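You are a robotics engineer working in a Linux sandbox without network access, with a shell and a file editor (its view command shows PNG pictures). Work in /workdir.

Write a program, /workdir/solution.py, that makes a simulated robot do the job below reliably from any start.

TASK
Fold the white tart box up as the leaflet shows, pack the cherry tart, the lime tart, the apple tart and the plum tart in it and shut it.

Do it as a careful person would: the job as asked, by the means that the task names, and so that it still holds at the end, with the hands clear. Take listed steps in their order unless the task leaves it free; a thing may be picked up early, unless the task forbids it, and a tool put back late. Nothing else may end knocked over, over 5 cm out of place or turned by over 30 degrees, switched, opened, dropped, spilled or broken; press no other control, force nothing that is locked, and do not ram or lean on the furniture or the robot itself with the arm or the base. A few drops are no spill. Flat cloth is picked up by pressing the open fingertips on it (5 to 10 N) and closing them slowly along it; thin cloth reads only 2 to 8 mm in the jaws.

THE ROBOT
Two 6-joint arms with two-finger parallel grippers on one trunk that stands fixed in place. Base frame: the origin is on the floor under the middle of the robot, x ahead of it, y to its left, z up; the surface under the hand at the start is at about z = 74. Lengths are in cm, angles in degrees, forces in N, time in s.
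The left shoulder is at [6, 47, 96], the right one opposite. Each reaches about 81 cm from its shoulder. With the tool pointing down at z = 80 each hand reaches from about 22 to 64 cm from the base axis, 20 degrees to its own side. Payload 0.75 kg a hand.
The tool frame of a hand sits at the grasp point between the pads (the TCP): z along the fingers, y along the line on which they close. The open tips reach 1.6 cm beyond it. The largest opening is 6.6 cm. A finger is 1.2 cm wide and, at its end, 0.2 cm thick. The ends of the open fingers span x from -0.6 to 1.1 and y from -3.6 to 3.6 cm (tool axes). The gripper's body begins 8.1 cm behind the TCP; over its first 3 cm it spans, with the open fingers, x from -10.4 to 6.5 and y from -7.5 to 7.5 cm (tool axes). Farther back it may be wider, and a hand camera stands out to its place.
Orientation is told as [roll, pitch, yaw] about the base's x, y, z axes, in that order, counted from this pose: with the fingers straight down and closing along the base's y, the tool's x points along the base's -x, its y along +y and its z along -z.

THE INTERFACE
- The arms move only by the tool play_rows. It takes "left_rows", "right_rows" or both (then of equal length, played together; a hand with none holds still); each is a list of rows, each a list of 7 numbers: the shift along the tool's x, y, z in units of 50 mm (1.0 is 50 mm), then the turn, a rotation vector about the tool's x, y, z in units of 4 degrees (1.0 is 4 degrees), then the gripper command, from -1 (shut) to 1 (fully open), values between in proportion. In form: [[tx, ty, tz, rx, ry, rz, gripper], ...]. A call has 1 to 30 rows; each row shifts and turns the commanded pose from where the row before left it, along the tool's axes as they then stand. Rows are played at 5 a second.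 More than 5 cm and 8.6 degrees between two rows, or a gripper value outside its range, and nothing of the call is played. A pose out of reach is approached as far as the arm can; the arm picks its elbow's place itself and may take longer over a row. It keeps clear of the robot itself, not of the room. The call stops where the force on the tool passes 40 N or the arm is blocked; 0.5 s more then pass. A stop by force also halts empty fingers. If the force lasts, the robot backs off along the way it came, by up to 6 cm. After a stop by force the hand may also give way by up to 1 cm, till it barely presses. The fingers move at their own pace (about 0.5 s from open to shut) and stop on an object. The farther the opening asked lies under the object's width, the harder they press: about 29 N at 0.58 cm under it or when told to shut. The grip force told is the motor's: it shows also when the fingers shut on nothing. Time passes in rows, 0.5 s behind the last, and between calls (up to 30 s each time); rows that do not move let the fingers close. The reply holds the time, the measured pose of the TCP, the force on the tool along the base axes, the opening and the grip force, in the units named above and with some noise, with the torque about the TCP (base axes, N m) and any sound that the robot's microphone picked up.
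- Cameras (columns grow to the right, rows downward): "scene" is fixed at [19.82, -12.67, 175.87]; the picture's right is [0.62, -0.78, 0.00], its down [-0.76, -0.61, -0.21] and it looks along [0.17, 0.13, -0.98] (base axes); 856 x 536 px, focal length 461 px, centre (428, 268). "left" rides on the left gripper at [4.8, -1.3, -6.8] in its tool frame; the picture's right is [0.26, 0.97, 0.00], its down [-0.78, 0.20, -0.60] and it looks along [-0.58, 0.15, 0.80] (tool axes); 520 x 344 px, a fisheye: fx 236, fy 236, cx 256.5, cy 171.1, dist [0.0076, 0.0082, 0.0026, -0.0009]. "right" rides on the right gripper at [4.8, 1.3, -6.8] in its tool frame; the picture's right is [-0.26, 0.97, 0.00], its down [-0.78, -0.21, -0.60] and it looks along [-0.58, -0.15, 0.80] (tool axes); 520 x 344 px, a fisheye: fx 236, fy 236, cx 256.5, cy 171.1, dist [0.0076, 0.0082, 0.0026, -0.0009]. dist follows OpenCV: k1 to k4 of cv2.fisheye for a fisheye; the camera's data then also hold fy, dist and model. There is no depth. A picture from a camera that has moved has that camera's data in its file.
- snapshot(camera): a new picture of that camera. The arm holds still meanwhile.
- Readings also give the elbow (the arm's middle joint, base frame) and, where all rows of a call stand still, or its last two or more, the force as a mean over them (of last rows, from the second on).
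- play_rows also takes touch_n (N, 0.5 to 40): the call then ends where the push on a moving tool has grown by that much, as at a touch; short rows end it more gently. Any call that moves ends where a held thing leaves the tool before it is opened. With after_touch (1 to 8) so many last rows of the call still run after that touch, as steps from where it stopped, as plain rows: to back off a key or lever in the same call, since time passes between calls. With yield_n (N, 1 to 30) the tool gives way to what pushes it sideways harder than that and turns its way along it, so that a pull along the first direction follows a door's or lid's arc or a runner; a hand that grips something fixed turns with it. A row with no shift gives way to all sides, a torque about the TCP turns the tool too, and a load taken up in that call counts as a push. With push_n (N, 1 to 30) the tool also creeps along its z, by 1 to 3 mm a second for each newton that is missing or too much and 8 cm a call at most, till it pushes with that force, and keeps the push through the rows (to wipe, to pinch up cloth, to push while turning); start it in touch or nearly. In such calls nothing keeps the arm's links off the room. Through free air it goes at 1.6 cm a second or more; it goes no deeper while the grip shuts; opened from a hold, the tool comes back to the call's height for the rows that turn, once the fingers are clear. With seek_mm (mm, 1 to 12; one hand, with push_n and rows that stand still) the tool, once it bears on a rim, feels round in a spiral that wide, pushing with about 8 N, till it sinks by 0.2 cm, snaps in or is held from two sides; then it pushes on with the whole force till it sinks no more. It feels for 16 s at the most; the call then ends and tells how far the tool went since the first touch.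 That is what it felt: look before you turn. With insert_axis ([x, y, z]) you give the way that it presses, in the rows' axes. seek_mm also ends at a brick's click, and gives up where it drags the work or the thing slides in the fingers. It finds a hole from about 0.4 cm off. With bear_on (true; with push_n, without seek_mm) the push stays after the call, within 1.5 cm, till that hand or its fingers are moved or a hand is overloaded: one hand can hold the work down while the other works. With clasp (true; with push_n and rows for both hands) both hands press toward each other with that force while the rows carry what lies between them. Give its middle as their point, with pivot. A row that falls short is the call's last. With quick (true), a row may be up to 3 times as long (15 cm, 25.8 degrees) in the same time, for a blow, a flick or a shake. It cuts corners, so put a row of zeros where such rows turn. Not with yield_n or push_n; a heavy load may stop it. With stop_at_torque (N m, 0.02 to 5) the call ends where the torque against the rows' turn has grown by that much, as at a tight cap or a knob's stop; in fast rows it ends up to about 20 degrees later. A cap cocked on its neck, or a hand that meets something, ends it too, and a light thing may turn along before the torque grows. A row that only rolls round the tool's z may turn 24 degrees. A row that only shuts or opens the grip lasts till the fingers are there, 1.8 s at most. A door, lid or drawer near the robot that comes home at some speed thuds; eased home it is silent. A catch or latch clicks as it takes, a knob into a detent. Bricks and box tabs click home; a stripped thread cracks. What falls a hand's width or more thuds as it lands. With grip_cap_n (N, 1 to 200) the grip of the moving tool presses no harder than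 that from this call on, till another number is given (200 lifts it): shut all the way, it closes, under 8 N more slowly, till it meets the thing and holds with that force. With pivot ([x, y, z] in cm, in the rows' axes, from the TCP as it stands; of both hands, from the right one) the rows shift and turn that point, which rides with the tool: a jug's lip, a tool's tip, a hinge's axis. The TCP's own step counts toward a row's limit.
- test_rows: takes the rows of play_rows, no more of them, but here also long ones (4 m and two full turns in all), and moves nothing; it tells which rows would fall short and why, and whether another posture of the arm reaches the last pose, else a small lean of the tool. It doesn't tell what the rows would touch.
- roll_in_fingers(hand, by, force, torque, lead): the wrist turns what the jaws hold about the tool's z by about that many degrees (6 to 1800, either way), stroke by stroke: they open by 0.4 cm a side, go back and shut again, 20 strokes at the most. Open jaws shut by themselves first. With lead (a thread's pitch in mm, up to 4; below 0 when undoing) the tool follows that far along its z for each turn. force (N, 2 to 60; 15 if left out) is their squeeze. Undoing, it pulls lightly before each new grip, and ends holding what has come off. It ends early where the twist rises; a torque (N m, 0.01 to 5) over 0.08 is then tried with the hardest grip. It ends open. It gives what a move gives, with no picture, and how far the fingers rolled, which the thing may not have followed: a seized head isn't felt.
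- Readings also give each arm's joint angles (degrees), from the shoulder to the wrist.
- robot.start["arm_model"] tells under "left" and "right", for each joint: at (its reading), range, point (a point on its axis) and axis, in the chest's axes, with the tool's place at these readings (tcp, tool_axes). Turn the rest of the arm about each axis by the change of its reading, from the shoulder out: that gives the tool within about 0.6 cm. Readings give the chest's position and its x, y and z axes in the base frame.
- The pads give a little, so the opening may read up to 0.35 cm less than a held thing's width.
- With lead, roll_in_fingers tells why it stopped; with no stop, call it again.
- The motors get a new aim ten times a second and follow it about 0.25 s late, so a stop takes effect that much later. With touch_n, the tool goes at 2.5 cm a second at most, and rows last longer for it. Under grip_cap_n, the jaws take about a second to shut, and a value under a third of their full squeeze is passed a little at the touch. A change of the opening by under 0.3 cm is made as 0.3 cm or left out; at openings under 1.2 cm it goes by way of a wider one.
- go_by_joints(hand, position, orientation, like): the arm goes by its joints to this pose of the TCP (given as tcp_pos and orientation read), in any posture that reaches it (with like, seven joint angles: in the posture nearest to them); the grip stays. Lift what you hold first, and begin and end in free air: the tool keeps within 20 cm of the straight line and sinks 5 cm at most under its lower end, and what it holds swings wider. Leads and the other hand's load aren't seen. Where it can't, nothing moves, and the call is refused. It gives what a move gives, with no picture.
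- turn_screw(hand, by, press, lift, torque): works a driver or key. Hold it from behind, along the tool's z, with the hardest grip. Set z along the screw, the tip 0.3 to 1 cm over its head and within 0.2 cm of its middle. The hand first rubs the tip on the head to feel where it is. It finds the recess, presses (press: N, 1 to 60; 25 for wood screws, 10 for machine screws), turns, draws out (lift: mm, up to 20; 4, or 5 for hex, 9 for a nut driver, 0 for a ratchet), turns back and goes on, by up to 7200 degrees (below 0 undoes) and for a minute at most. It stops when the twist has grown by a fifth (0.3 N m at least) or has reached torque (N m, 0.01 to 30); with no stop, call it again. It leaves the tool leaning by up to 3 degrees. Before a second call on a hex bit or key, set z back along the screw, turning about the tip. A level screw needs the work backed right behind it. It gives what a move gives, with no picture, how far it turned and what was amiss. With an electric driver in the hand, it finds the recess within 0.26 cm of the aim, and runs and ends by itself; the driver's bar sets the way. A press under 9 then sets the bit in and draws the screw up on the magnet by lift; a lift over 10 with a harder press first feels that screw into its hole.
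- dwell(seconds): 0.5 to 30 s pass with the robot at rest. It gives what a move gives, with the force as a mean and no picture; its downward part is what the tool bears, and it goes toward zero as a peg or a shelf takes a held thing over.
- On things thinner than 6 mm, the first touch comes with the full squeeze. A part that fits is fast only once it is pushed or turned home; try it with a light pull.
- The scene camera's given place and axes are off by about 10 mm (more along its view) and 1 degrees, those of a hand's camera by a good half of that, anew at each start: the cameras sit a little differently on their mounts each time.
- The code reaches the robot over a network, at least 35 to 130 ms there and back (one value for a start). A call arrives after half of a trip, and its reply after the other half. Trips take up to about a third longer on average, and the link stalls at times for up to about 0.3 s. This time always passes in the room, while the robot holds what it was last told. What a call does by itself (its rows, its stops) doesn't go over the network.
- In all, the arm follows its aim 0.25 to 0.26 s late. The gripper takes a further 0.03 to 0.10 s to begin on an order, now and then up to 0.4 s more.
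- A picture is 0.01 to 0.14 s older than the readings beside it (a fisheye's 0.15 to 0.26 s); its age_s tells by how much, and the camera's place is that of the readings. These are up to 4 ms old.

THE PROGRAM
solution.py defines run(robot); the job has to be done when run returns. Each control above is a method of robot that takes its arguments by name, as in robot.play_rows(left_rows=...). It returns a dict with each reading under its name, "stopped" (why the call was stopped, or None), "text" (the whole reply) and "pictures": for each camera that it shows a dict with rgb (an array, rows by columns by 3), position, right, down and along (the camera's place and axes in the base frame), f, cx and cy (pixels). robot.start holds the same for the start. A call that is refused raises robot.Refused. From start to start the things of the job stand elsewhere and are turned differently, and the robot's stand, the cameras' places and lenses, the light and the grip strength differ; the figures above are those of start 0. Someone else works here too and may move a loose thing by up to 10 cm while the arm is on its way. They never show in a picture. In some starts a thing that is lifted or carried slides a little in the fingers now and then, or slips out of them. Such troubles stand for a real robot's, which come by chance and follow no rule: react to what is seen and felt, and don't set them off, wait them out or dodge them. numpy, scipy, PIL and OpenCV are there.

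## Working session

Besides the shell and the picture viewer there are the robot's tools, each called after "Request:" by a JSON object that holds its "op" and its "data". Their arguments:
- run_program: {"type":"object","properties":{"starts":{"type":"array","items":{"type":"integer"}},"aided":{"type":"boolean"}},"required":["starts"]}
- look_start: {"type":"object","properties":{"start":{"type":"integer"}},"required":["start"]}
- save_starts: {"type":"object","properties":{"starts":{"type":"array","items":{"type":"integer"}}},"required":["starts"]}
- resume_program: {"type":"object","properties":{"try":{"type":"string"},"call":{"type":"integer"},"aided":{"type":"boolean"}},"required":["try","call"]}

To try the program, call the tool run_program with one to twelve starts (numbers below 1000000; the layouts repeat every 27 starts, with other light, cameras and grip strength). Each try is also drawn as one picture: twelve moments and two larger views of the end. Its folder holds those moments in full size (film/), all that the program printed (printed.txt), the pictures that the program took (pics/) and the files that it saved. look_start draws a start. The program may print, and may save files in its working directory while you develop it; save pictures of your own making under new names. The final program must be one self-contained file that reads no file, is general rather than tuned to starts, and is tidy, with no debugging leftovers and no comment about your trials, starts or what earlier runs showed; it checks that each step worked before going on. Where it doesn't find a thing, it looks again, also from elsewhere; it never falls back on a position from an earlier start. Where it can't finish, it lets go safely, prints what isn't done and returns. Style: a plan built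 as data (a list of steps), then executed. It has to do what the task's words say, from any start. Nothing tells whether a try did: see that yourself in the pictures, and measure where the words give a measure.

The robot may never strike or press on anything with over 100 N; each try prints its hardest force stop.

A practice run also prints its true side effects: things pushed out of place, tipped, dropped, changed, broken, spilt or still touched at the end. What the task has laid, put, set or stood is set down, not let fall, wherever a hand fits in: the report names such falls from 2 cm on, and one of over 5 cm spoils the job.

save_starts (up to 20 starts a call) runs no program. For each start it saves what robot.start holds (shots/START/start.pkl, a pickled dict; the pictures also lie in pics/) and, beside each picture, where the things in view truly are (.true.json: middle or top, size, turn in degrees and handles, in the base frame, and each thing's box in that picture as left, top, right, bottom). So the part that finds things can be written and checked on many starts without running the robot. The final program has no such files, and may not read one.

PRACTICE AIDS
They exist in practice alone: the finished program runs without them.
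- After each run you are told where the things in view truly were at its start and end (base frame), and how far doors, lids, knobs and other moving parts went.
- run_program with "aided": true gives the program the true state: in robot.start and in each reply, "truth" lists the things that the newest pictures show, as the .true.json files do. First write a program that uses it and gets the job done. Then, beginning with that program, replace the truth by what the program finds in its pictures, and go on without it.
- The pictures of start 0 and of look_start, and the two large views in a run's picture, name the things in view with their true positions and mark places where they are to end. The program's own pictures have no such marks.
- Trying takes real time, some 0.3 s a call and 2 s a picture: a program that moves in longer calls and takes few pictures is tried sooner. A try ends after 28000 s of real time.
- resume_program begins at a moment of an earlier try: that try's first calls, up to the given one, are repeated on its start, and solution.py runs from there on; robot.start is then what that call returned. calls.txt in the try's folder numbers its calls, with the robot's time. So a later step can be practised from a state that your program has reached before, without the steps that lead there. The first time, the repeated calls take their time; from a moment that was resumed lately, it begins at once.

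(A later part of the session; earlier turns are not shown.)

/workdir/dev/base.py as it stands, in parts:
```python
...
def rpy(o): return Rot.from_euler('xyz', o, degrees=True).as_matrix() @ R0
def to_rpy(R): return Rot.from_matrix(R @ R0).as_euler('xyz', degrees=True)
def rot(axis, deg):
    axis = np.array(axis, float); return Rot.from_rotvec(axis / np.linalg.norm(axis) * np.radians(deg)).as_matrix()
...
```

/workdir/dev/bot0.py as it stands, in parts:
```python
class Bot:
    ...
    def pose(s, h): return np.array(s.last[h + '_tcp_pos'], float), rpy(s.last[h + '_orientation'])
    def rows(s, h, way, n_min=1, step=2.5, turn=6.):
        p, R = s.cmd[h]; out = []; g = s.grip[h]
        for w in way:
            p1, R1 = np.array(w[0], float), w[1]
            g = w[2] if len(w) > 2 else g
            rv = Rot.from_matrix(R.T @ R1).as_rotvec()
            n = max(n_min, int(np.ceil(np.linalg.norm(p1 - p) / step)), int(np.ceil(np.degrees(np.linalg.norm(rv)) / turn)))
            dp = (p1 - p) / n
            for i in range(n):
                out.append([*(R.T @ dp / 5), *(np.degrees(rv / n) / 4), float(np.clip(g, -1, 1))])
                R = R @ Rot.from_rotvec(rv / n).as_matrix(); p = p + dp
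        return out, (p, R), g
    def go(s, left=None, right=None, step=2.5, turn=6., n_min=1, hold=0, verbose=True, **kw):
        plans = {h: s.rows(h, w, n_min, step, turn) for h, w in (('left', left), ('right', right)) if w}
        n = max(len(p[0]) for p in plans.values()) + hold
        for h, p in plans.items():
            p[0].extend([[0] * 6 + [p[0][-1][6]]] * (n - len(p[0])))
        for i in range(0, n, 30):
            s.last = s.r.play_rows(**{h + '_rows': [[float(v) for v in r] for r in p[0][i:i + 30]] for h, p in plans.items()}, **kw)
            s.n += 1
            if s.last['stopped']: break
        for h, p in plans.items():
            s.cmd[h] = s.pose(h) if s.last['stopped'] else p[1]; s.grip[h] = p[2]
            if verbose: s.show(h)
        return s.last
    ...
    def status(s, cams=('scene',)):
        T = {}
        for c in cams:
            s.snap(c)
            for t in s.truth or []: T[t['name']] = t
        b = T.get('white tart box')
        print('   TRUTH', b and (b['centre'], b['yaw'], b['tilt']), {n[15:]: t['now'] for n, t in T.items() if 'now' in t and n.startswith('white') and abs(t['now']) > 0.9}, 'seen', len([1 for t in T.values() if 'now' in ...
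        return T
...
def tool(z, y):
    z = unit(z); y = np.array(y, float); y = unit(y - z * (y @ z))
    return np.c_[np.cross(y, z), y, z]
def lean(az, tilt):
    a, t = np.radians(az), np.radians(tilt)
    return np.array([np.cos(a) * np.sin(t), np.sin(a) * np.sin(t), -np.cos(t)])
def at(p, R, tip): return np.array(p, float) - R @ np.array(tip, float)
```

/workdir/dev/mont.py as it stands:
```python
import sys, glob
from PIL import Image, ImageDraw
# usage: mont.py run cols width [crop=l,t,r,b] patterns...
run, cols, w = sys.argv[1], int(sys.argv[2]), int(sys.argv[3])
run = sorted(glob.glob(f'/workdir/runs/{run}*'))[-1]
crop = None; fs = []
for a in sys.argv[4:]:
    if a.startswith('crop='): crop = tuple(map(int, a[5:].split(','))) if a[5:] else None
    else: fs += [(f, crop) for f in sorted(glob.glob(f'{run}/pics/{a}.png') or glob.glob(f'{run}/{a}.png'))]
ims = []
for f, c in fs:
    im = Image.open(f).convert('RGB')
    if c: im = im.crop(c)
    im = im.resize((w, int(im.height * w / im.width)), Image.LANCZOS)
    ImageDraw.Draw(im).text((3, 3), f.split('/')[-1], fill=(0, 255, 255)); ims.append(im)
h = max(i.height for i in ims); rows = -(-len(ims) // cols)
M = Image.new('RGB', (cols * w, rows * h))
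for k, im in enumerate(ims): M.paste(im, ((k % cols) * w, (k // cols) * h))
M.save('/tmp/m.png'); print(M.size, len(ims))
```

View /tmp/m.png

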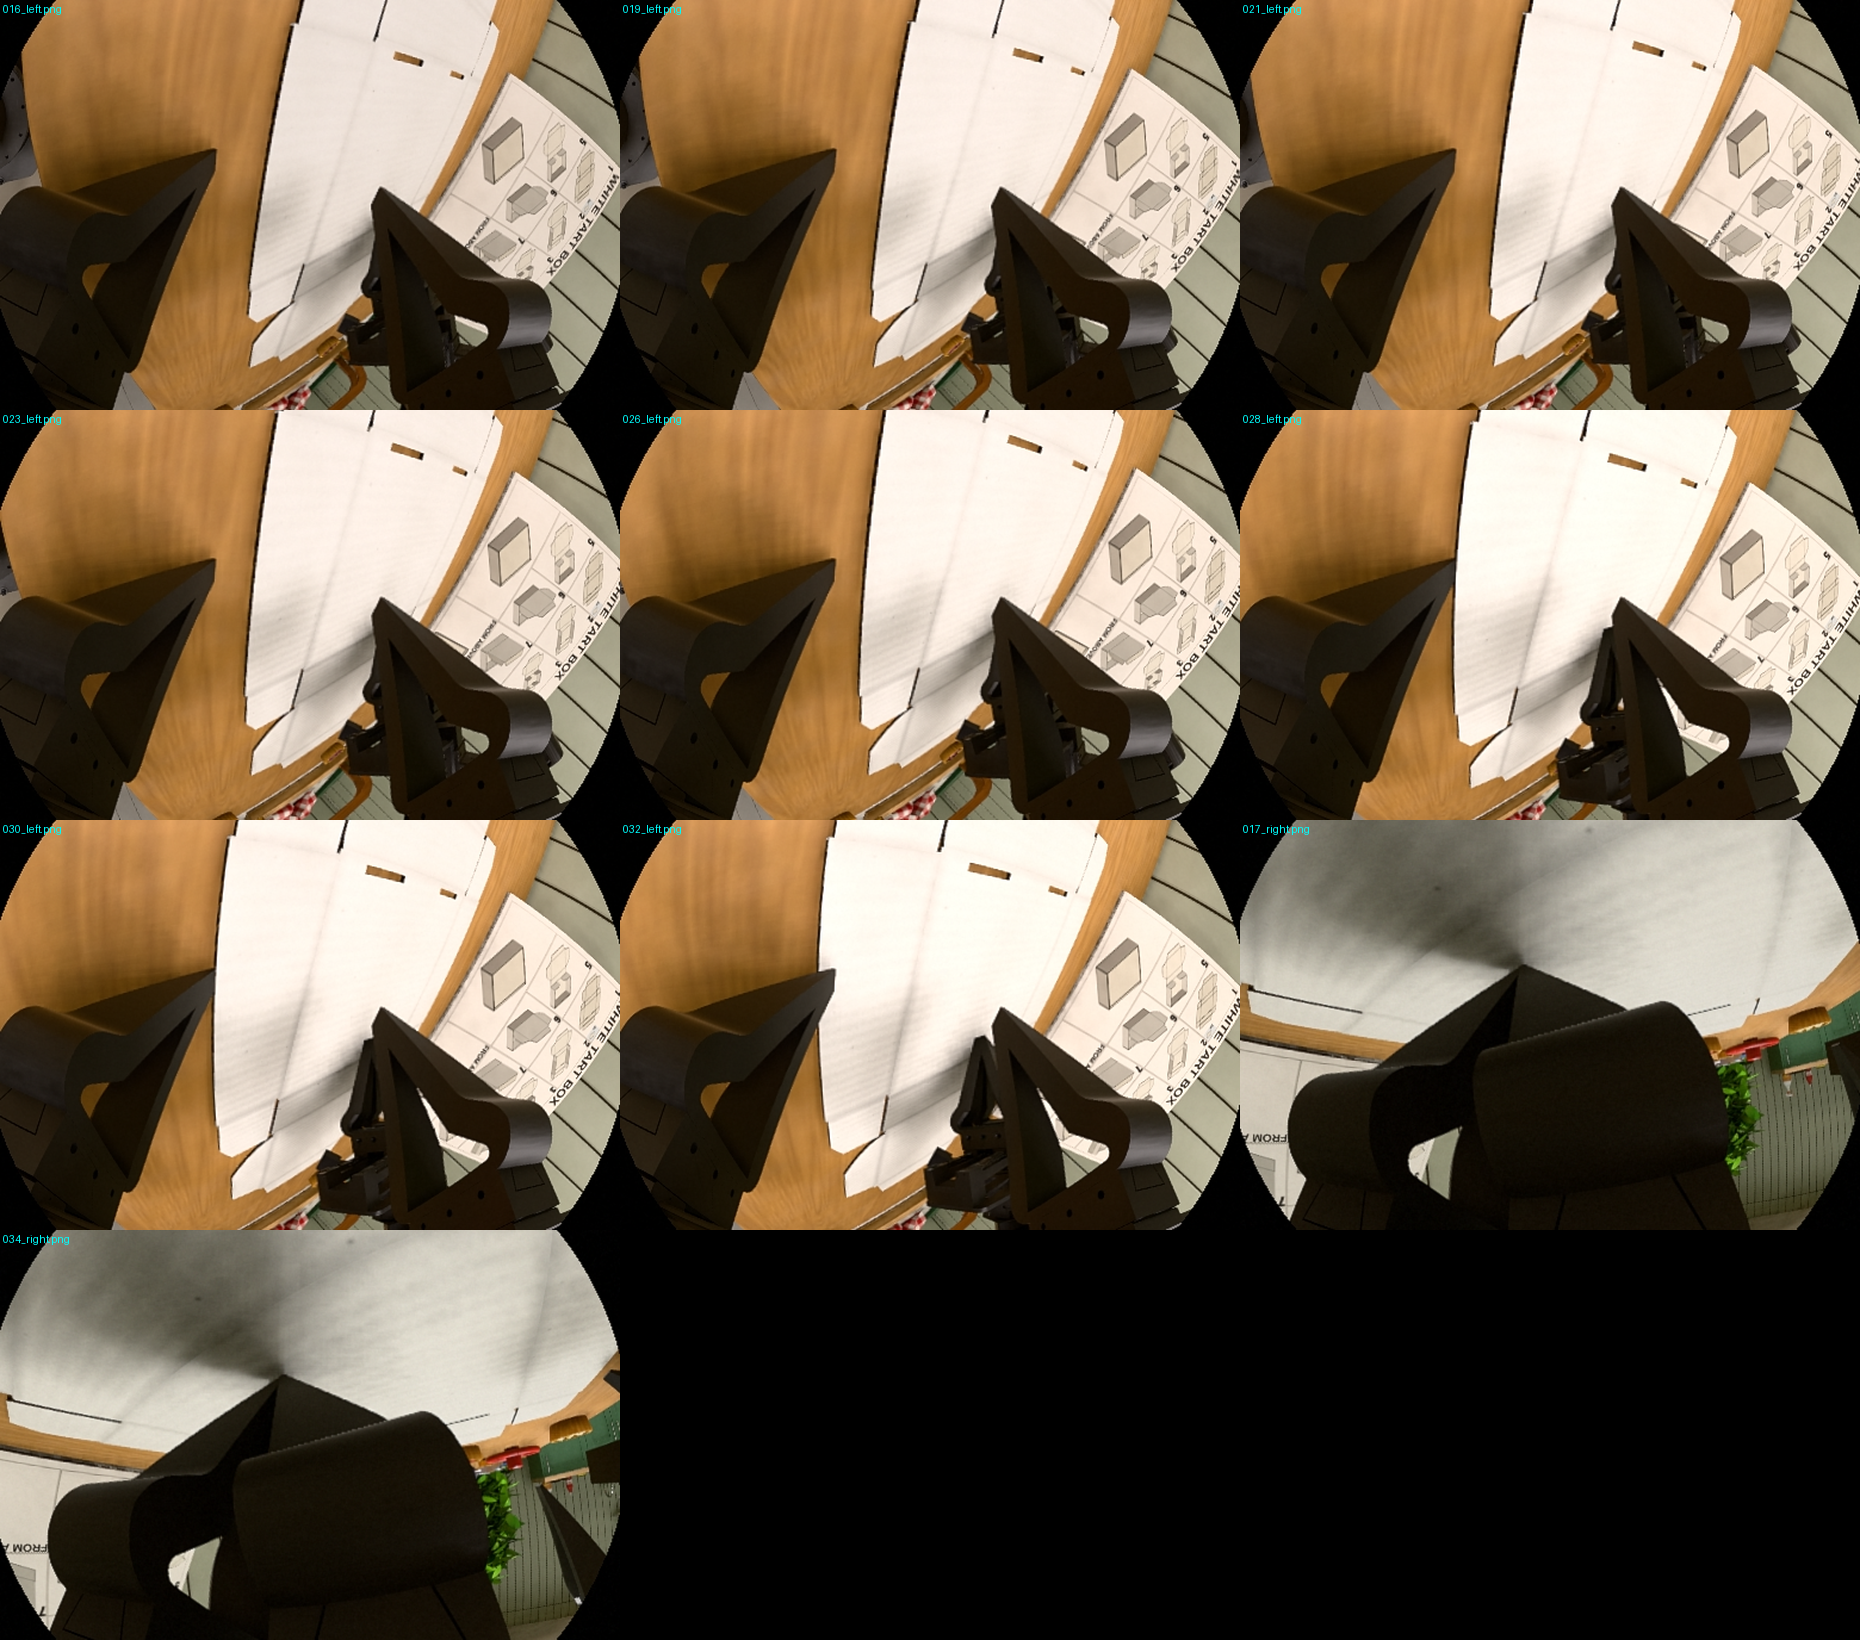

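```bash
cd /workdir/dev && cat > e3.py <<'EOF'
def run(robot):
    import os
    print(os.getcwd(), os.path.exists('/workdir/dev/base.py'), os.listdir('.'))
    t0 = time.time()
    b = Bot(robot)
    c = np.array([47.6, 12.5, 74.]); B = rot([0,0,1], 4)
    W = lambda u, v, z=0: c + B @ np.array([u, v, z])
    Rl = tool(lean(4, 40), B @ [1, 0, 0])
    tl = [0, -3.5, 1.6]
    b.cmd['left'] = (at(W(-12.2, 3, .2), Rl, tl), Rl); b.grip = {'left': 1, 'right': -1}
    for u, z in [(-11.8, .05), (-11.3, .05), (-10.8, .05), (-10.8, .5), (-10.7, 1.), (-10.5, 1.5), (-10.2, 2), (-9.6, 2.5)]:
        b.go(left=[(at(W(u, 3, z), Rl, tl), Rl, 1)], n_min=2, hold=2)
        print('   tips', B.T @ (b.pose('left')[0] + b.pose('left')[1] @ tl - c), time.time() - t0)
        b.status(('left',))
    b.status(('scene', ))
    print(time.time() - t0)
EOF
cat base.py bot0.py e3.py > ../solution.py
```

```text
(no output)
```

Request:
{"op": "resume_program", "data": {"try": "004_start0", "call": 24, "aided": true}}

```text
start 0: the program ran to its end; ended at 32 s after 17 calls; force stops 0; side effects: tart box is still touched; picture: runs/005_start0/film.png
truly, at the start (base frame, cm): white tart box middle [47.6, 12.5, 74.1], turned -176.0 degrees; cherry tart middle [43.9, 37.9, 74.9], turned -152.0 degrees; white tart box inside top [47.6, 12.4, 74.3], turned -176.0 degrees; lime tart middle [33.6, -30.4, 74.9], turned -63.0 degrees; apple tart middle [30.5, 34.5, 74.9], turned -79.0 degrees; plum tart middle [58.9, -30.3, 74.9], turned -46.0 degrees; white tart box right lid wing middle [39.5, -9.4, 74.1], turned to 0.0 degrees (shut 90.0, open 0.0); white tart box right front ear middle [36.1, 22.5, 74.1], turned to -0.0 degrees (shut 90.0, open 0.0); white tart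 box front wall middle [46.8, 23.2, 74.1], turned to -0.0 degrees (shut 90.0, open 0.0); white tart box wall top middle [46.6, 26.1, 74.1], turned to -0.0 degrees (shut 90.0, open 0.0); white tart box right back ear middle [37.7, 1.1, 74.1], turned to 0.0 degrees (shut 90.0, open 0.0); white tart box inner wall middle [46.4, 29.0, 74.1], turned to -0.0 degrees (shut 90.0, open 0.0); white tart box right side middle [36.9, 11.7, 74.1], turned to -0.0 degrees (shut 90.0, open 0.0); white tart box lid middle [49.1, -8.3, 74.1], turned to 0.0 degrees (shut 90.0, open 0.0); white tart box back wall middle [48.4, 1.8, 74.1], turned to -0.0 degrees (shut 90.0, open 0.0); white tart box lid flap middle [49.9, -18.0, 74.1], turned to 0.0 degrees (shut 90.0, open 0.0)
truly, at the end (base frame, cm): white tart box middle [48.9, 13.1, 74.1], turned -179.0 degrees; cherry tart middle [43.9, 37.9, 74.9], turned -152.0 degrees; white tart box inside top [48.9, 12.9, 74.3], turned -179.0 degrees; lime tart middle [33.6, -30.4, 74.9], turned -63.0 degrees; apple tart middle [30.5, 34.5, 74.9], turned -79.0 degrees; plum tart middle [58.9, -30.3, 74.9], turned -46.0 degrees; white tart box right side middle [38.2, 12.9, 74.1], turned to 0.0 degrees (shut 90.0, open 0.0); white tart box back wall middle [49.1, 2.4, 74.1], turned to 0.0 degrees (shut 90.0, open 0.0); white tart box right front ear middle [38.0, 23.7, 74.2], turned to -0.0 degrees (shut 90.0, open 0.0); white tart box right back ear middle [38.4, 2.2, 74.2], turned to 0.1 degrees (shut 90.0, open 0.0); white tart box left back ear middle [59.8, 2.6, 74.2], turned to 0.0 degrees (shut 90.0, open 0.0); white tart box left side middle [59.6, 13.3, 74.2], turned to 0.1 degrees (shut 90.0, open 0.0); white tart box front wall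 middle [48.7, 23.8, 74.2], turned to -0.0 degrees (shut 90.0, open 0.0); white tart box lid middle [49.3, -7.8, 74.1], turned to -0.0 degrees (shut 90.0, open 0.0); white tart box wall top middle [48.6, 26.7, 74.2], turned to 0.0 degrees (shut 90.0, open 0.0); white tart box right lid wing middle [39.6, -8.3, 74.2], turned to 0.0 degrees (shut 90.0, open 0.0)
truly, parts that move: white tart box right lid wing turns from 90 (shut) to 0 (open) degrees: 0 at the start, 0 to 0 on the way, 0 at the end; white tart box right front ear turns from 90 (shut) to 0 (open) degrees: -0 at the start, -0 to -0 on the way, -0 at the end; white tart box front wall turns from 90 (shut) to 0 (open) degrees: -0 at the start, -0 to -0 on the way, -0 at the end; white tart box wall top turns from 90 (shut) to 0 (open) degrees: -0 at the start, -0 to -0 on the way, 0 at the end; white tart box right back ear turns from 90 (shut) to 0 (open) degrees: 0 at the start, 0 to 0.1 on the way, 0.1 at the end; white tart box inner wall turns from 90 (shut) to 0 (open) degrees: -0 at the start, -0 to -0 on the way, -0 at the end; white tart box right side turns from 90 (shut) to 0 (open) degrees: -0 at the start, -0 to 0.1 on the way, 0 at the end; white tart box lid turns from 90 (shut) to 0 (open) degrees: 0 at the start, -0.1 to 0 on the way, -0 at the end
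/workdir/runs/005_start0 True ['.link', 'solution.py', 'printed.txt']
[1] t=22.4 left cmd [37.27 14.78 77.53] [ 40.   0. -86.] got [37.01 14.63 77.7 ] [40.2, -0.1, -86.2] F [-4.3, 3.7, 3.5] w 6.59 gf 0.0 stop None
   tips [-12.06   2.86   0.22] 3.5055439472198486
   TRUTH ([48.3, 13.3, 74.1], -176.0, 0) {} seen 10
[3] t=23.9 left cmd [37.77 14.82 77.53] [ 40.   0. -86.] got [37.31 14.52 77.63] [40.1, -0.1, -86.6] F [-5.3, 4.2, 2.5] w 6.59 gf 0.0 stop None
   tips [-11.77   2.74   0.15] 10.796422958374023
   TRUTH ([48.5, 13.2, 74.1], -177.0, 0) {} seen 10
[5] t=25.3 left cmd [38.27 14.85 77.53] [ 40.   0. -86.] got [37.67 14.5  77.63] [40.1, -0.1, -86.6] F [-6.6, 3.6, 3.3] w 6.59 gf 0.0 stop None
   tips [-11.41   2.7    0.15] 17.488708972930908
   TRUTH ([48.8, 13.1, 74.1], -179.0, 0) {} seen 10
[7] t=26.7 left cmd [38.27 14.85 77.98] [ 40.   0. -86.] got [37.71 14.59 77.62] [39.8, 0.3, -86.8] F [-3.9, 1.3, -0.4] w 6.59 gf 0.0 stop None
   tips [-11.38   2.82   0.15] 23.52406406402588
   TRUTH ([48.9, 13.1, 74.1], -179.0, 0) {} seen 10
[9] t=28.1 left cmd [38.37 14.86 78.48] [ 40.   0. -86.] got [37.74 14.72 77.64] [39.6, 0.6, -86.7] F [-3.2, -0.5, -3.9] w 6.59 gf 0.1 stop None
   tips [-11.36   2.96   0.18] 29.367825031280518
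   TRUTH ([48.9, 13.1, 74.1], -179.0, 0) {} seen 10
[11] t=29.5 left cmd [38.56 14.88 78.98] [ 40.   0. -86.] got [38.44 15.22 78.26] [39.8, 0.9, -86.0] F [-0.1, -0.1, -3.6] w 6.59 gf 0.0 stop None
   tips [-10.61   3.41   0.79] 36.13702392578125
   TRUTH ([48.9, 13.1, 74.1], -179.0, 0) {} seen 10
[13] t=30.9 left cmd [38.86 14.9  79.48] [ 40.   0. -86.] got [38.66 15.12 78.77] [39.8, 0.9, -86.1] F [-0.9, 0.6, -3.8] w 6.59 gf 0.1 stop None
   tips [-10.4    3.29   1.3 ] 41.935263872146606
   TRUTH ([48.9, 13.1, 74.1], -179.0, 0) {} seen 10
[15] t=32.4 left cmd [39.46 14.94 79.98] [ 40.   0. -86.] got [39.19 15.2  79.21] [39.8, 0.9, -86.1] F [-1.1, 0.7, -3.2] w 6.59 gf 0.0 stop None
   tips [-9.87  3.34  1.74] 47.08638048171997
   TRUTH ([48.9, 13.1, 74.1], -179.0, 0) {} seen 10
   TRUTH ([48.9, 13.1, 74.1], -179.0, 0) {} seen 10
50.49458384513855
```

```bash
cd /workdir; ls runs
```

```text
003_start0
004_start0
005_start0
```

```bash
cd /workdir/dev && cat > e4.py <<'EOF'
def run(robot):
    b = Bot(robot)
    c = np.array([47.6, 12.5, 74.]); B = rot([0,0,1], 4)
    W = lambda u, v, z=0: c + B @ np.array([u, v, z])
    Rr = tool(lean(80, 35), [-np.sin(np.radians(80)), np.cos(np.radians(80)), 0])
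    Rl = tool(lean(4, 45), B @ [-1, 0, 0])
    tl = [0, 3.5, 1.6]; tr = [0.6, 0, 1.6]
    b.go(left=[(at(W(-16, 3, 12), Rl, tl), Rl, 1), (at(W(-14.5, 1, 2), Rl, tl), Rl, 1)], right=[(at(W(2, -4, 12), Rr, tr), Rr, 1), (at(W(2, -4, 2), Rr, tr), Rr, 1)], step=4, turn=8)
    b.go(left=[(at(W(-14.5, 1, .3), Rl, tl), Rl, 1)], right=[(at(W(1.5, -5, -1), Rr, tr), Rr, 1)], n_min=5, hold=2)
    print('   tips', b.pose('left')[0] + b.pose('left')[1] @ tl, b.pose('right')[0] + b.pose('right')[1] @ tr)
    b.status(('scene', 'left'))
    for u, z in [(-13, -.05), (-12, -.05), (-11.5, -.05), (-11.5, .6), (-11.4, 1.2), (-11.2, 1.8), (-10.6, 2.5)]:
        b.go(left=[(at(W(u, 1, z), Rl, tl), Rl, 1)], n_min=2, hold=2)
        print('   tips', B.T @ (b.pose('left')[0] + b.pose('left')[1] @ tl - c))
        if u > -12 and z != .6: b.status(('left',))
EOF
cat base.py bot0.py e4.py > ../solution.py
```

```text
(no output)
```

Request:
{"op": "run_program", "data": {"starts": [0], "aided": true}}

```text
start 0: the program ran to its end; ended at 14 s after 15 calls; force stops 0; side effects: none; picture: runs/006_start0/film.png
truly, at the start (base frame, cm): white tart box middle [47.6, 12.5, 74.1], turned -176.0 degrees; cherry tart middle [43.9, 37.9, 74.9], turned -152.0 degrees; white tart box inside top [47.6, 12.4, 74.3], turned -176.0 degrees; lime tart middle [33.6, -30.4, 74.9], turned -63.0 degrees; apple tart middle [30.5, 34.5, 74.9], turned -79.0 degrees; plum tart middle [58.9, -30.3, 74.9], turned -46.0 degrees; white tart box right lid wing middle [39.5, -9.4, 74.1], turned to 0.0 degrees (shut 90.0, open 0.0); white tart box right front ear middle [36.1, 22.5, 74.1], turned to -0.0 degrees (shut 90.0, open 0.0); white tart box front wall middle [46.8, 23.2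, 74.1], turned to -0.0 degrees (shut 90.0, open 0.0); white tart box wall top middle [46.6, 26.1, 74.1], turned to -0.0 degrees (shut 90.0, open 0.0); white tart box right back ear middle [37.7, 1.1, 74.1], turned to 0.0 degrees (shut 90.0, open 0.0); white tart box inner wall middle [46.4, 29.0, 74.1], turned to -0.0 degrees (shut 90.0, open 0.0); white tart box right side middle [36.9, 11.7, 74.1], turned to -0.0 degrees (shut 90.0, open 0.0); white tart box lid middle [49.1, -8.3, 74.1], turned to 0.0 degrees (shut 90.0, open 0.0); white tart box back wall middle [48.4, 1.8, 74.1], turned to -0.0 degrees (shut 90.0, open 0.0); white tart box lid flap middle [49.9, -18.0, 74.1], turned to 0.0 degrees (shut 90.0, open 0.0)
truly, at the end (base frame, cm): white tart box middle [47.6, 12.5, 74.1], turned -176.0 degrees; cherry tart middle [43.9, 37.9, 74.9], turned -152.0 degrees; white tart box inside top [47.6, 12.4, 74.3], turned -176.0 degrees; lime tart middle [33.6, -30.4, 74.9], turned -63.0 degrees; apple tart middle [30.5, 34.5, 74.9], turned -79.0 degrees; plum tart middle [58.9, -30.3, 74.9], turned -46.0 degrees; white tart box back wall middle [48.4, 1.8, 74.1], turned to -0.0 degrees (shut 90.0, open 0.0); white tart box left back ear middle [59.0, 2.7, 74.1], turned to 0.0 degrees (shut 90.0, open 0.0); white tart box left side middle [58.3, 13.3, 74.1], turned to -0.0 degrees (shut 90.0, open 0.0); white tart box right back ear middle [37.7, 1.1, 74.1], turned to 0.0 degrees (shut 90.0, open 0.0); white tart box right side middle [36.9, 11.7, 74.1], turned to -0.0 degrees (shut 90.0, open 0.0); white tart box lid middle [49.1, -8.3, 74.1], turned to 0.0 degrees (shut 90.0, open 0.0); white tart box front wall middle [46.8, 23.2, 74.1], turned to -0.0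 degrees (shut 90.0, open 0.0); white tart box right front ear middle [36.1, 22.5, 74.1], turned to -0.0 degrees (shut 90.0, open 0.0); white tart box left lid wing middle [58.8, -7.9, 74.1], turned to 0.0 degrees (shut 90.0, open 0.0); white tart box right lid wing middle [39.5, -9.4, 74.1], turned to 0.0 degrees (shut 90.0, open 0.0)
truly, parts that move: white tart box right lid wing turns from 90 (shut) to 0 (open) degrees: 0 at the start, 0 to 0 on the way, 0 at the end; white tart box right front ear turns from 90 (shut) to 0 (open) degrees: -0 at the start, -0 to -0 on the way, -0 at the end; white tart box front wall turns from 90 (shut) to 0 (open) degrees: -0 at the start, -0 to -0 on the way, -0 at the end; white tart box wall top turns from 90 (shut) to 0 (open) degrees: -0 at the start, -0 to -0 on the way, -0 at the end; white tart box right back ear turns from 90 (shut) to 0 (open) degrees: 0 at the start, 0 to 0 on the way, 0 at the end; white tart box inner wall turns from 90 (shut) to 0 (open) degrees: -0 at the start, -0 to -0 on the way, -0 at the end; white tart box right side turns from 90 (shut) to 0 (open) degrees: -0 at the start, -0 to -0 on the way, -0 at the end; white tart box lid turns from 90 (shut) to 0 (open) degrees: 0 at the start, 0 to 0 on the way, 0 at the end
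[1] t=2.8 left cmd [34.41 12.58 79.61] [-45.  -0.  94.] got [34.19 15.87 91.61] [-38.5, -5.2, 79.1] F [-0.1, 0.7, 1.7] w 6.59 gf 0.2 stop None
[1] t=2.8 right cmd [49.8   8.23 77.65] [ -0. -35.  80.] got [49.07  7.71 89.36] [0.8, -34.2, 75.2] F [-8.8, -9.5, 2.1] w 6.59 gf 0.2 stop None
[2] t=4.0 left cmd [34.41 12.58 77.91] [-45.  -0.  94.] got [34.24 15.76 91.21] [-38.4, -5.3, 78.9] F [-0.5, 0.0, 2.8] w 6.59 gf 0.0 stop None
[2] t=4.0 right cmd [49.37  7.2  74.65] [ -0. -35.  80.] got [48.19  6.88 84.58] [2.4, -31.8, 74.9] F [10.0, 11.7, -1.4] w 6.59 gf 0.1 stop None
   tips [32.58 16.41 87.8 ] [48.21  7.22 82.91]
   TRUTH ([47.6, 12.5, 74.1], -176.0, 0) {} seen 10
[5] t=5.5 left cmd [35.9  12.68 77.56] [-45.  -0.  94.] got [35.29 15.7  90.34] [-37.9, -5.7, 78.8] F [-2.1, 4.0, 0.8] w 6.59 gf 0.0 stop None
   tips [-13.68   4.84  12.94]
[6] t=6.8 left cmd [36.9  12.75 77.56] [-45.  -0.  94.] got [36.29 15.52 90.21] [-38.0, -5.8, 78.7] F [-3.7, 3.1, 0.5] w 6.59 gf 0.1 stop None
   tips [-12.69   4.6   12.81]
[7] t=8.2 left cmd [37.4  12.79 77.56] [-45.  -0.  94.] got [36.78 15.42 90.16] [-38.0, -5.7, 78.7] F [-3.5, 4.3, 0.1] w 6.59 gf 0.2 stop None
   tips [-12.21   4.46  12.76]
   TRUTH ([47.6, 12.5, 74.1], -176.0, 0) {} seen 10
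[9] t=9.6 left cmd [37.4  12.79 78.21] [-45.  -0.  94.] got [36.83 15.39 90.31] [-37.5, -6.1, 78.5] F [-1.3, 1.7, -2.7] w 6.59 gf 0.1 stop None
   tips [-12.18   4.46  12.93]
[10] t=10.9 left cmd [37.5  12.8  78.81] [-45.  -0.  94.] got [36.96 15.3  90.6 ] [-37.4, -6.4, 78.5] F [-0.9, 0.0, -2.9] w 6.59 gf 0.1 stop None
   tips [-12.06   4.38  13.22]
   TRUTH ([47.6, 12.5, 74.1], -176.0, 0) {} seen 10
[12] t=12.3 left cmd [37.7  12.81 79.41] [-45.  -0.  94.] got [37.12 15.16 91.03] [-37.2, -6.4, 78.5] F [-0.5, -0.9, -3.4] w 6.59 gf 0.1 stop None
   tips [-11.92   4.24  13.66]
   TRUTH ([47.6, 12.5, 74.1], -176.0, 0) {} seen 10
[14] t=13.8 left cmd [38.3  12.85 80.11] [-45.  -0.  94.] got [37.77 15.04 91.69] [-37.2, -6.5, 78.5] F [0.2, 0.0, -4.1] w 6.59 gf 0.0 stop None
   tips [-11.28   4.08  14.32]
   TRUTH ([47.6, 12.5, 74.1], -176.0, 0) {} seen 10
```

```bash
cd /workdir/dev; python3 mont.py 006 3 620 '0[0-4][1-9]_left' '0[1-4]0_left' crop=220,60,560,290 '00[1-9]_scene'
```

```text
(1860, 838) 6
```

View /tmp/m.png

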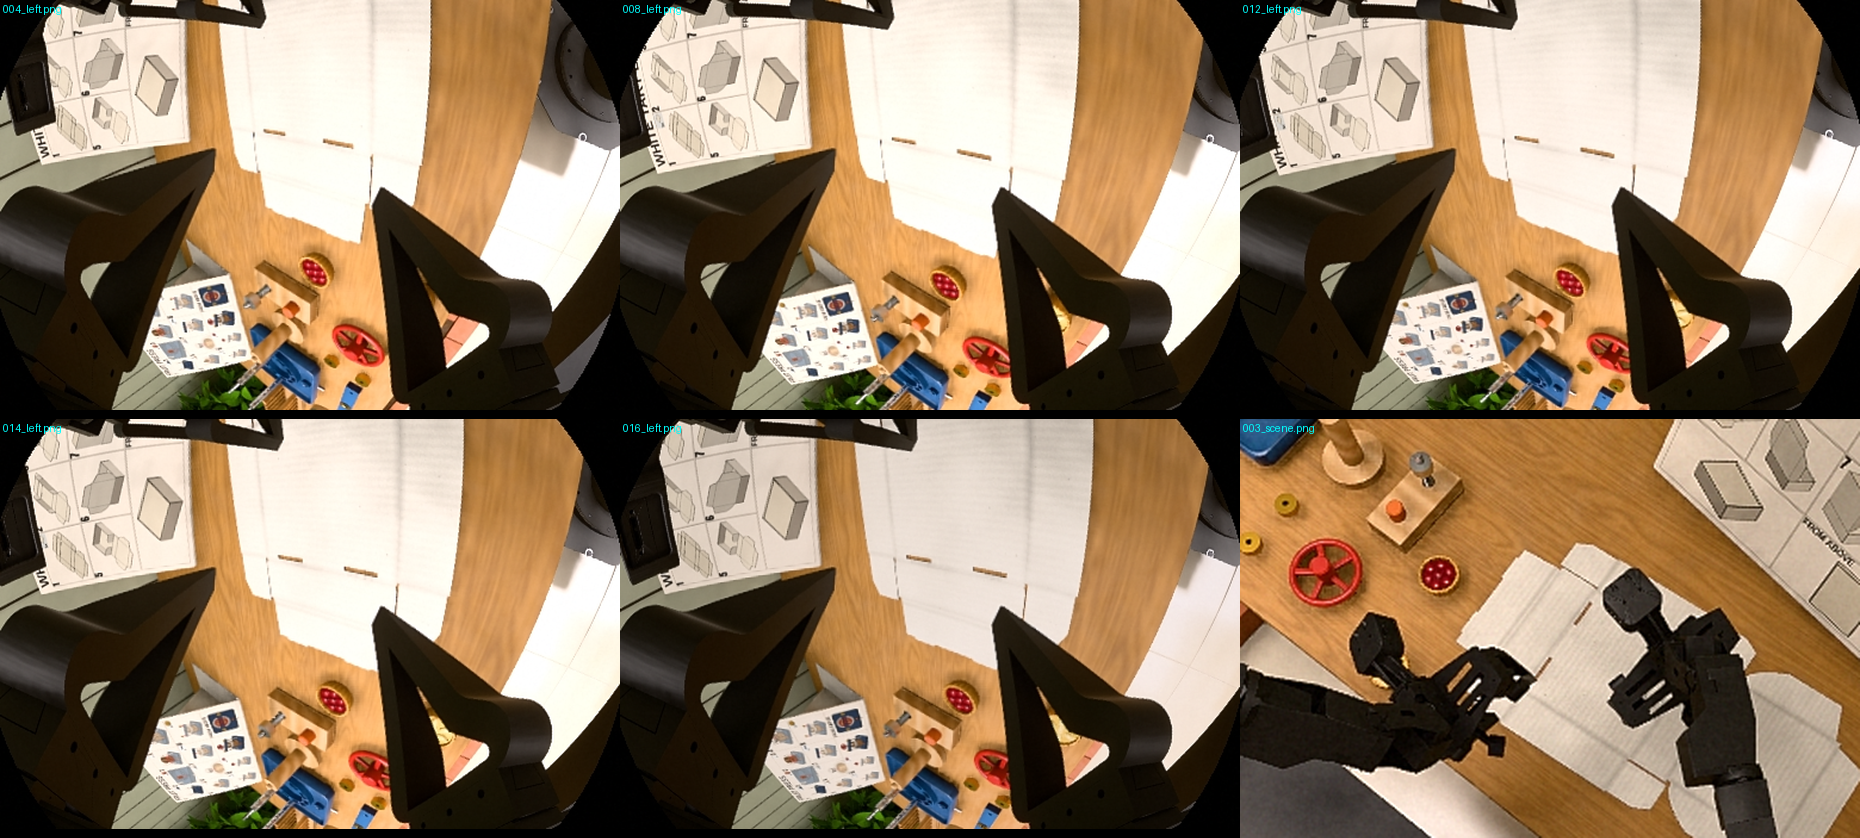

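```bash
cd /workdir/dev && cat > kin.py <<'EOF'
UP, FORE, HAND = 30.59, 30.0, 19.97
def ik(h, p, R):
    """joint angles (deg) as the robot reads them; None when out of reach"""
    sg = 1 if h == 'left' else -1
    w = np.array(p) - HAND * R[:, 2] - [6, 47 * sg, 96]
    az = np.arctan2(w[1], w[0]); r = np.hypot(w[0], w[1]); d = np.linalg.norm(w)
    if d > UP + FORE: return None
    a = np.arctan2(r, w[2]) - np.arccos((UP**2 + d*d - FORE**2) / (2*UP*d))
    f = a + np.pi - np.arccos((UP**2 + FORE**2 - d*d) / (2*UP*FORE))
    F = rot([0,0,1], np.degrees(az)) @ rot([0,1,0], np.degrees(f))
    M = F.T @ R
    j4, j5, j6 = Rot.from_matrix(M).as_euler('ZYZ', degrees=True)
    j2 = np.degrees(a) - 11.3
    return np.array([-sg * np.degrees(az), j2, np.degrees(f) - j2, -sg * j4, j5, -sg * -j6 * -1]), d
EOF
cat base.py kin.py > /tmp/k.py; cat >> /tmp/k.py <<'EOF'
for h,p,o,j in [('left',[58.01, 7.98, 91.89],[0.1, -24.5, 0.2],[41.8, 59.8, 0.0, 22.3, -16.4, 79.7, 42.3]),('right',[40.24, -29.66, 99.59],[0.3, 0.5, -0.3],[26.6, 6.0, 0.0, 94.9, 0.5, 79.5, 26.8]),('right',[34.36, -7.49, 98.9],[-1.0, 0.8, 0.4],[54.3, 27.5, 0.0, 64.4, 0.1, 89.4, 53.9])]:
    print(ik(h,p,rpy(o)),j)
EOF
python3 /tmp/k.py; python3 - <<'EOF'
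import sys; sys.path.insert(0,'/workdir/dev')
from base import *
for s in range(27):
    d=pickle.load(open(f'/workdir/shots/{s}/start.pkl','rb'))
    for h in ('left','right'):
        m=d['arm_model'][h]; P=np.array(m['point'])
        if s<3: print(np.linalg.norm(P[3]-P[1]),np.linalg.norm(P[5]-P[3]),np.linalg.norm(np.array(m['tcp'])-P[5]))
EOF
```

```text
(array([ 41.79,  59.78,  22.29, -16.46,  79.72,  42.36]), np.float64(60.3115405629683)) [41.8, 59.8, 0.0, 22.3, -16.4, 79.7, 42.3]
(array([26.6 ,  5.87, 95.03,  0.5 , 79.42, 26.81]), np.float64(45.12601998975533)) [26.6, 6.0, 0.0, 94.9, 0.5, 79.5, 26.8]
(array([54.31, 27.33, 64.64,  0.06, 89.31, 53.9 ]), np.float64(54.145224538159084)) [54.3, 27.5, 0.0, 64.4, 0.1, 89.4, 53.9]
30.587584082434496 29.99847662798896 19.974809135508654
30.586000065389396 29.994759542293384 19.965001878286916
30.581625202071915 29.999609997464965 19.975439920061838
30.584677536308927 29.99776491674005 19.974255931072875
30.588358896809094 30.00112164569852 19.96467129706873
30.589898659524845 29.993989397877705 19.974508754910595
```

```bash
cd /workdir/dev && python3 - <<'EOF'
s=open('bot0.py').read()
s=s.replace("""                R = R @ Rot.from_rotvec(rv / n).as_matrix(); p = p + dp
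""","""                R = R @ Rot.from_rotvec(rv / n).as_matrix(); p = p + dp
                q = ik(h, p, R)
                if q is None or q[1] > 60.1 or q[0][1] > 69 or q[0][4] > 124 or abs(q[0][5]) > 172: print('   !!REACH', h, p, q)
""")
s=s.replace("""            if s.last['stopped']: break
""","""            extra = [l for l in s.last['text'].split('\\n') if not l.startswith(('clock', 'left_', 'right_', 'chest', 'left joints', 'right joints'))]
            if extra: print('   !!', extra)
            if s.last['stopped']: break
""")
open('bot0.py','w').write(s)
s=open('e4.py').read()
s=s.replace("lean(80, 35), [-np.sin(np.radians(80)), np.cos(np.radians(80)), 0]","lean(70, 40), [-np.sin(np.radians(70)), np.cos(np.radians(70)), 0]")
s=s.replace("W(2, -4, 12)","W(1, -5, 10)").replace("W(2, -4, 2)","W(1, -5, 2)").replace("W(1.5, -5, -1)","W(.7, -5.7, -1)")
open('e4.py','w').write(s)
EOF
cat > fake.py <<'EOF'
import sys, pickle, numpy as np
sys.path.insert(0,'/workdir')
import solution as S
class Fake:
    def __init__(s):
        s.start=pickle.load(open(f'/workdir/shots/{sys.argv[1] if len(sys.argv)>1 else 0}/start.pkl','rb')); s.cur=dict(s.start); s.cur['text']='clock'
    def play_rows(s,**k):
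        for h in('left','right'):
            p,R=np.array(s.cur[h+'_tcp_pos']),S.rpy(s.cur[h+'_orientation'])
            for r in k.get(h+'_rows',[]):
                assert np.linalg.norm(r[:3])<=1.0 and np.linalg.norm(r[3:6])*4<=8.6
                p=p+R@np.array(r[:3])*5; R=R@S.Rot.from_rotvec(np.radians(np.array(r[3:6])*4)).as_matrix()
            s.cur[h+'_tcp_pos'],s.cur[h+'_orientation']=p,S.to_rpy(R)
        return dict(s.cur)
    def snapshot(s,camera): return dict(s.cur)
S.run(Fake())
EOF
cat base.py kin.py bot0.py e4.py > ../solution.py; python3 fake.py | grep '!!'
```

```text
   !!REACH left [33.87 15.66 91.09] (array([ 63.36,   8.35, 119.09, -52.28,  43.44, 178.12]), np.float64(35.70726051568429))
```

Request:
{"op": "run_program", "data": {"starts": [0], "aided": true}}

```text
start 0: the program ran to its end; ended at 14 s after 15 calls; force stops 0; side effects: tart box is still touched; picture: runs/007_start0/film.png
truly, at the start (base frame, cm): white tart box middle [47.6, 12.5, 74.1], turned -176.0 degrees; cherry tart middle [43.9, 37.9, 74.9], turned -152.0 degrees; white tart box inside top [47.6, 12.4, 74.3], turned -176.0 degrees; lime tart middle [33.6, -30.4, 74.9], turned -63.0 degrees; apple tart middle [30.5, 34.5, 74.9], turned -79.0 degrees; plum tart middle [58.9, -30.3, 74.9], turned -46.0 degrees; white tart box right lid wing middle [39.5, -9.4, 74.1], turned to 0.0 degrees (shut 90.0, open 0.0); white tart box right front ear middle [36.1, 22.5, 74.1], turned to -0.0 degrees (shut 90.0, open 0.0); white tart box front wall middle [46.8, 23.2, 74.1], turned to -0.0 degrees (shut 90.0, open 0.0); white tart box wall top middle [46.6, 26.1, 74.1], turned to -0.0 degrees (shut 90.0, open 0.0); white tart box right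 back ear middle [37.7, 1.1, 74.1], turned to 0.0 degrees (shut 90.0, open 0.0); white tart box inner wall middle [46.4, 29.0, 74.1], turned to -0.0 degrees (shut 90.0, open 0.0); white tart box right side middle [36.9, 11.7, 74.1], turned to -0.0 degrees (shut 90.0, open 0.0); white tart box lid middle [49.1, -8.3, 74.1], turned to 0.0 degrees (shut 90.0, open 0.0); white tart box back wall middle [48.4, 1.8, 74.1], turned to -0.0 degrees (shut 90.0, open 0.0); white tart box lid flap middle [49.9, -18.0, 74.1], turned to 0.0 degrees (shut 90.0, open 0.0)
truly, at the end (base frame, cm): white tart box middle [47.7, 12.7, 74.1], turned -176.0 degrees; cherry tart middle [43.9, 37.9, 74.9], turned -152.0 degrees; white tart box inside top [47.7, 12.5, 74.3], turned -176.0 degrees; lime tart middle [33.6, -30.4, 74.9], turned -63.0 degrees; apple tart middle [30.5, 34.5, 74.9], turned -79.0 degrees; plum tart middle [58.9, -30.3, 74.9], turned -46.0 degrees; white tart box back wall middle [48.4, 2.0, 74.1], turned to 0.0 degrees (shut 90.0, open 0.0); white tart box right side middle [37.0, 11.9, 74.2], turned to 0.0 degrees (shut 90.0, open 0.0); white tart box left side middle [58.4, 13.4, 74.2], turned to 0.0 degrees (shut 90.0, open 0.0); white tart box right back ear middle [37.8, 1.2, 74.2], turned to 0.0 degrees (shut 90.0, open 0.0); white tart box left back ear middle [59.1, 2.8, 74.2], turned to 0.0 degrees (shut 90.0, open 0.0); white tart box front wall middle [46.9, 23.4, 74.2], turned to -0.0 degrees (shut 90.0, open 0.0); white tart box lid middle [49.2, -8.2, 74.2], turned to -0.0 degrees (shut 90.0, open 0.0); white tart box wall top middle [46.7, 26.2, 74.2], turned to -0.0 degrees (shut 90.0, open 0.0); white tart box right front ear middle [36.2, 22.6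, 74.2], turned to -0.0 degrees (shut 90.0, open 0.0); white tart box left front ear middle [57.6, 24.2, 74.2], turned to -0.0 degrees (shut 90.0, open 0.0)
truly, parts that move: white tart box right lid wing turns from 90 (shut) to 0 (open) degrees: 0 at the start, 0 to 0 on the way, 0 at the end; white tart box right front ear turns from 90 (shut) to 0 (open) degrees: -0 at the start, -0 to -0 on the way, -0 at the end; white tart box front wall turns from 90 (shut) to 0 (open) degrees: -0 at the start, -0 to -0 on the way, -0 at the end; white tart box wall top turns from 90 (shut) to 0 (open) degrees: -0 at the start, -0 to -0 on the way, -0 at the end; white tart box right back ear turns from 90 (shut) to 0 (open) degrees: 0 at the start, 0 to 0 on the way, 0 at the end; white tart box inner wall turns from 90 (shut) to 0 (open) degrees: -0 at the start, -0 to -0 on the way, -0 at the end; white tart box right side turns from 90 (shut) to 0 (open) degrees: -0 at the start, -0 to -0 on the way, 0 at the end; white tart box lid turns from 90 (shut) to 0 (open) degrees: 0 at the start, 0 to 0 on the way, -0 at the end
 8.35, 119.09, -52.28,  43.44, 178.12]), np.float64(35.70726051568429))
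   !! ['left hand out of reach, approached as far as the arm can: row 12 (row 12: joint 6 at its end (1 is at the shoulder); short by 1.1 cm and 8.0 degrees)']
[1] t=3.0 left cmd [34.41 12.58 79.61] [-45.  -0.  94.] got [34.23 15.99 91.53] [-38.4, -5.4, 79.7] F [-0.8, 2.5, 1.1] w 6.59 gf 0.2 stop None
[1] t=3.0 right cmd [48.75  7.05 77.61] [  0. -40.  70.] got [48.57  7.31 77.79] [0.3, -39.8, 69.9] F [-4.0, -4.5, 2.0] w 6.59 gf 0.2 stop None
   !! ['left hand out of reach, approached as far as the arm can: row 3 (row 3: joint 6 at its end (1 is at the shoulder); short by 0.5 cm and 1.0 degrees)']
[2] t=4.1 left cmd [34.41 12.58 77.91] [-45.  -0.  94.] got [34.25 15.89 91.19] [-38.3, -5.5, 79.4] F [-1.1, 1.9, 2.0] w 6.59 gf 0.0 stop None
[2] t=4.1 right cmd [48.5   6.33 74.61] [  0. -40.  70.] got [48.71  7.45 77.16] [0.2, -41.2, 69.8] F [1.5, 1.7, 7.8] w 6.59 gf 0.1 stop None
   tips [32.59 16.54 87.78] [48.91  8.02 75.56]
   TRUTH ([47.7, 12.6, 74.1], -176.0, 0) {} seen 10
[5] t=5.6 left cmd [35.9  12.68 77.56] [-45.  -0.  94.] got [35.33 15.62 90.31] [-38.0, -5.7, 79.3] F [-2.1, 4.0, 0.8] w 6.59 gf 0.0 stop None
   tips [-13.65   4.75  12.91]
[6] t=7.0 left cmd [36.9  12.75 77.56] [-45.  -0.  94.] got [36.35 15.54 90.3 ] [-38.0, -5.8, 79.2] F [-3.3, 4.2, 1.3] w 6.59 gf 0.0 stop None
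   tips [-12.64   4.6   12.9 ]
[7] t=8.3 left cmd [37.4  12.79 77.56] [-45.  -0.  94.] got [36.81 15.4  90.19] [-38.1, -5.8, 79.2] F [-2.6, 3.9, 0.6] w 6.59 gf 0.0 stop None
   tips [-12.18   4.43  12.79]
   TRUTH ([47.7, 12.7, 74.1], -176.0, 0) {} seen 10
[9] t=9.7 left cmd [37.4  12.79 78.21] [-45.  -0.  94.] got [36.85 15.4  90.34] [-37.6, -6.1, 79.1] F [-1.9, 2.3, -1.9] w 6.59 gf 0.0 stop None
   tips [-12.16   4.45  12.96]
[10] t=11.1 left cmd [37.5  12.8  78.81] [-45.  -0.  94.] got [36.97 15.29 90.63] [-37.4, -6.4, 78.9] F [-0.8, -0.3, -2.7] w 6.59 gf 0.1 stop None
   tips [-12.06   4.36  13.25]
   TRUTH ([47.7, 12.7, 74.1], -176.0, 0) {} seen 10
[12] t=12.5 left cmd [37.7  12.81 79.41] [-45.  -0.  94.] got [37.24 15.19 91.08] [-37.3, -6.4, 79.0] F [-0.2, -0.1, -3.8] w 6.59 gf 0.1 stop None
   tips [-11.8    4.24  13.71]
   TRUTH ([47.7, 12.7, 74.1], -176.0, 0) {} seen 10
[14] t=13.9 left cmd [38.3  12.85 80.11] [-45.  -0.  94.] got [37.81 15.   91.78] [-37.3, -6.4, 79.0] F [-0.8, 0.2, -2.6] w 6.59 gf 0.0 stop None
   tips [-11.25   4.01  14.41]
   TRUTH ([47.7, 12.7, 74.1], -176.0, 0) {} seen 10
```

```bash
cd /workdir/dev; python3 mont.py 007 3 520 '0[0-4][1-9]_left' '0[1-4]0_left' crop=220,60,560,290 '00[1-9]_scene'
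```

```text
(1560, 702) 6
```

View /tmp/m.png

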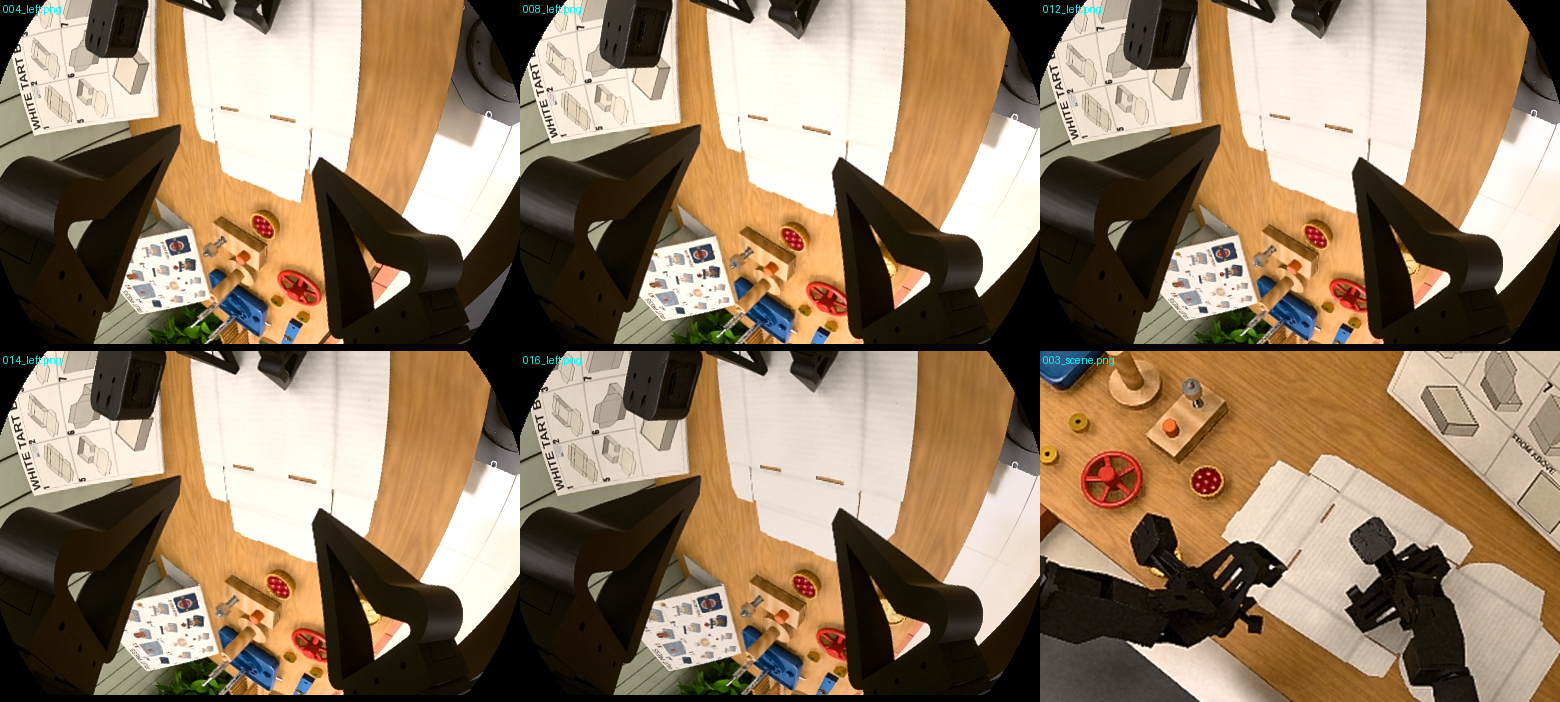

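```bash
cd /workdir/dev && sed -i 's/B @ \[-1, 0, 0\])/B @ [1, 0, 0])/; s/tl = \[0, 3.5, 1.6\]/tl = [0, -3.5, 1.6]/; s/W(.7, -5.7, -1)/W(.5, -6.2, -1.8)/' e4.py && cat base.py kin.py bot0.py e4.py > ../solution.py; python3 fake.py | grep '!!'
```

```text
(no output)
```

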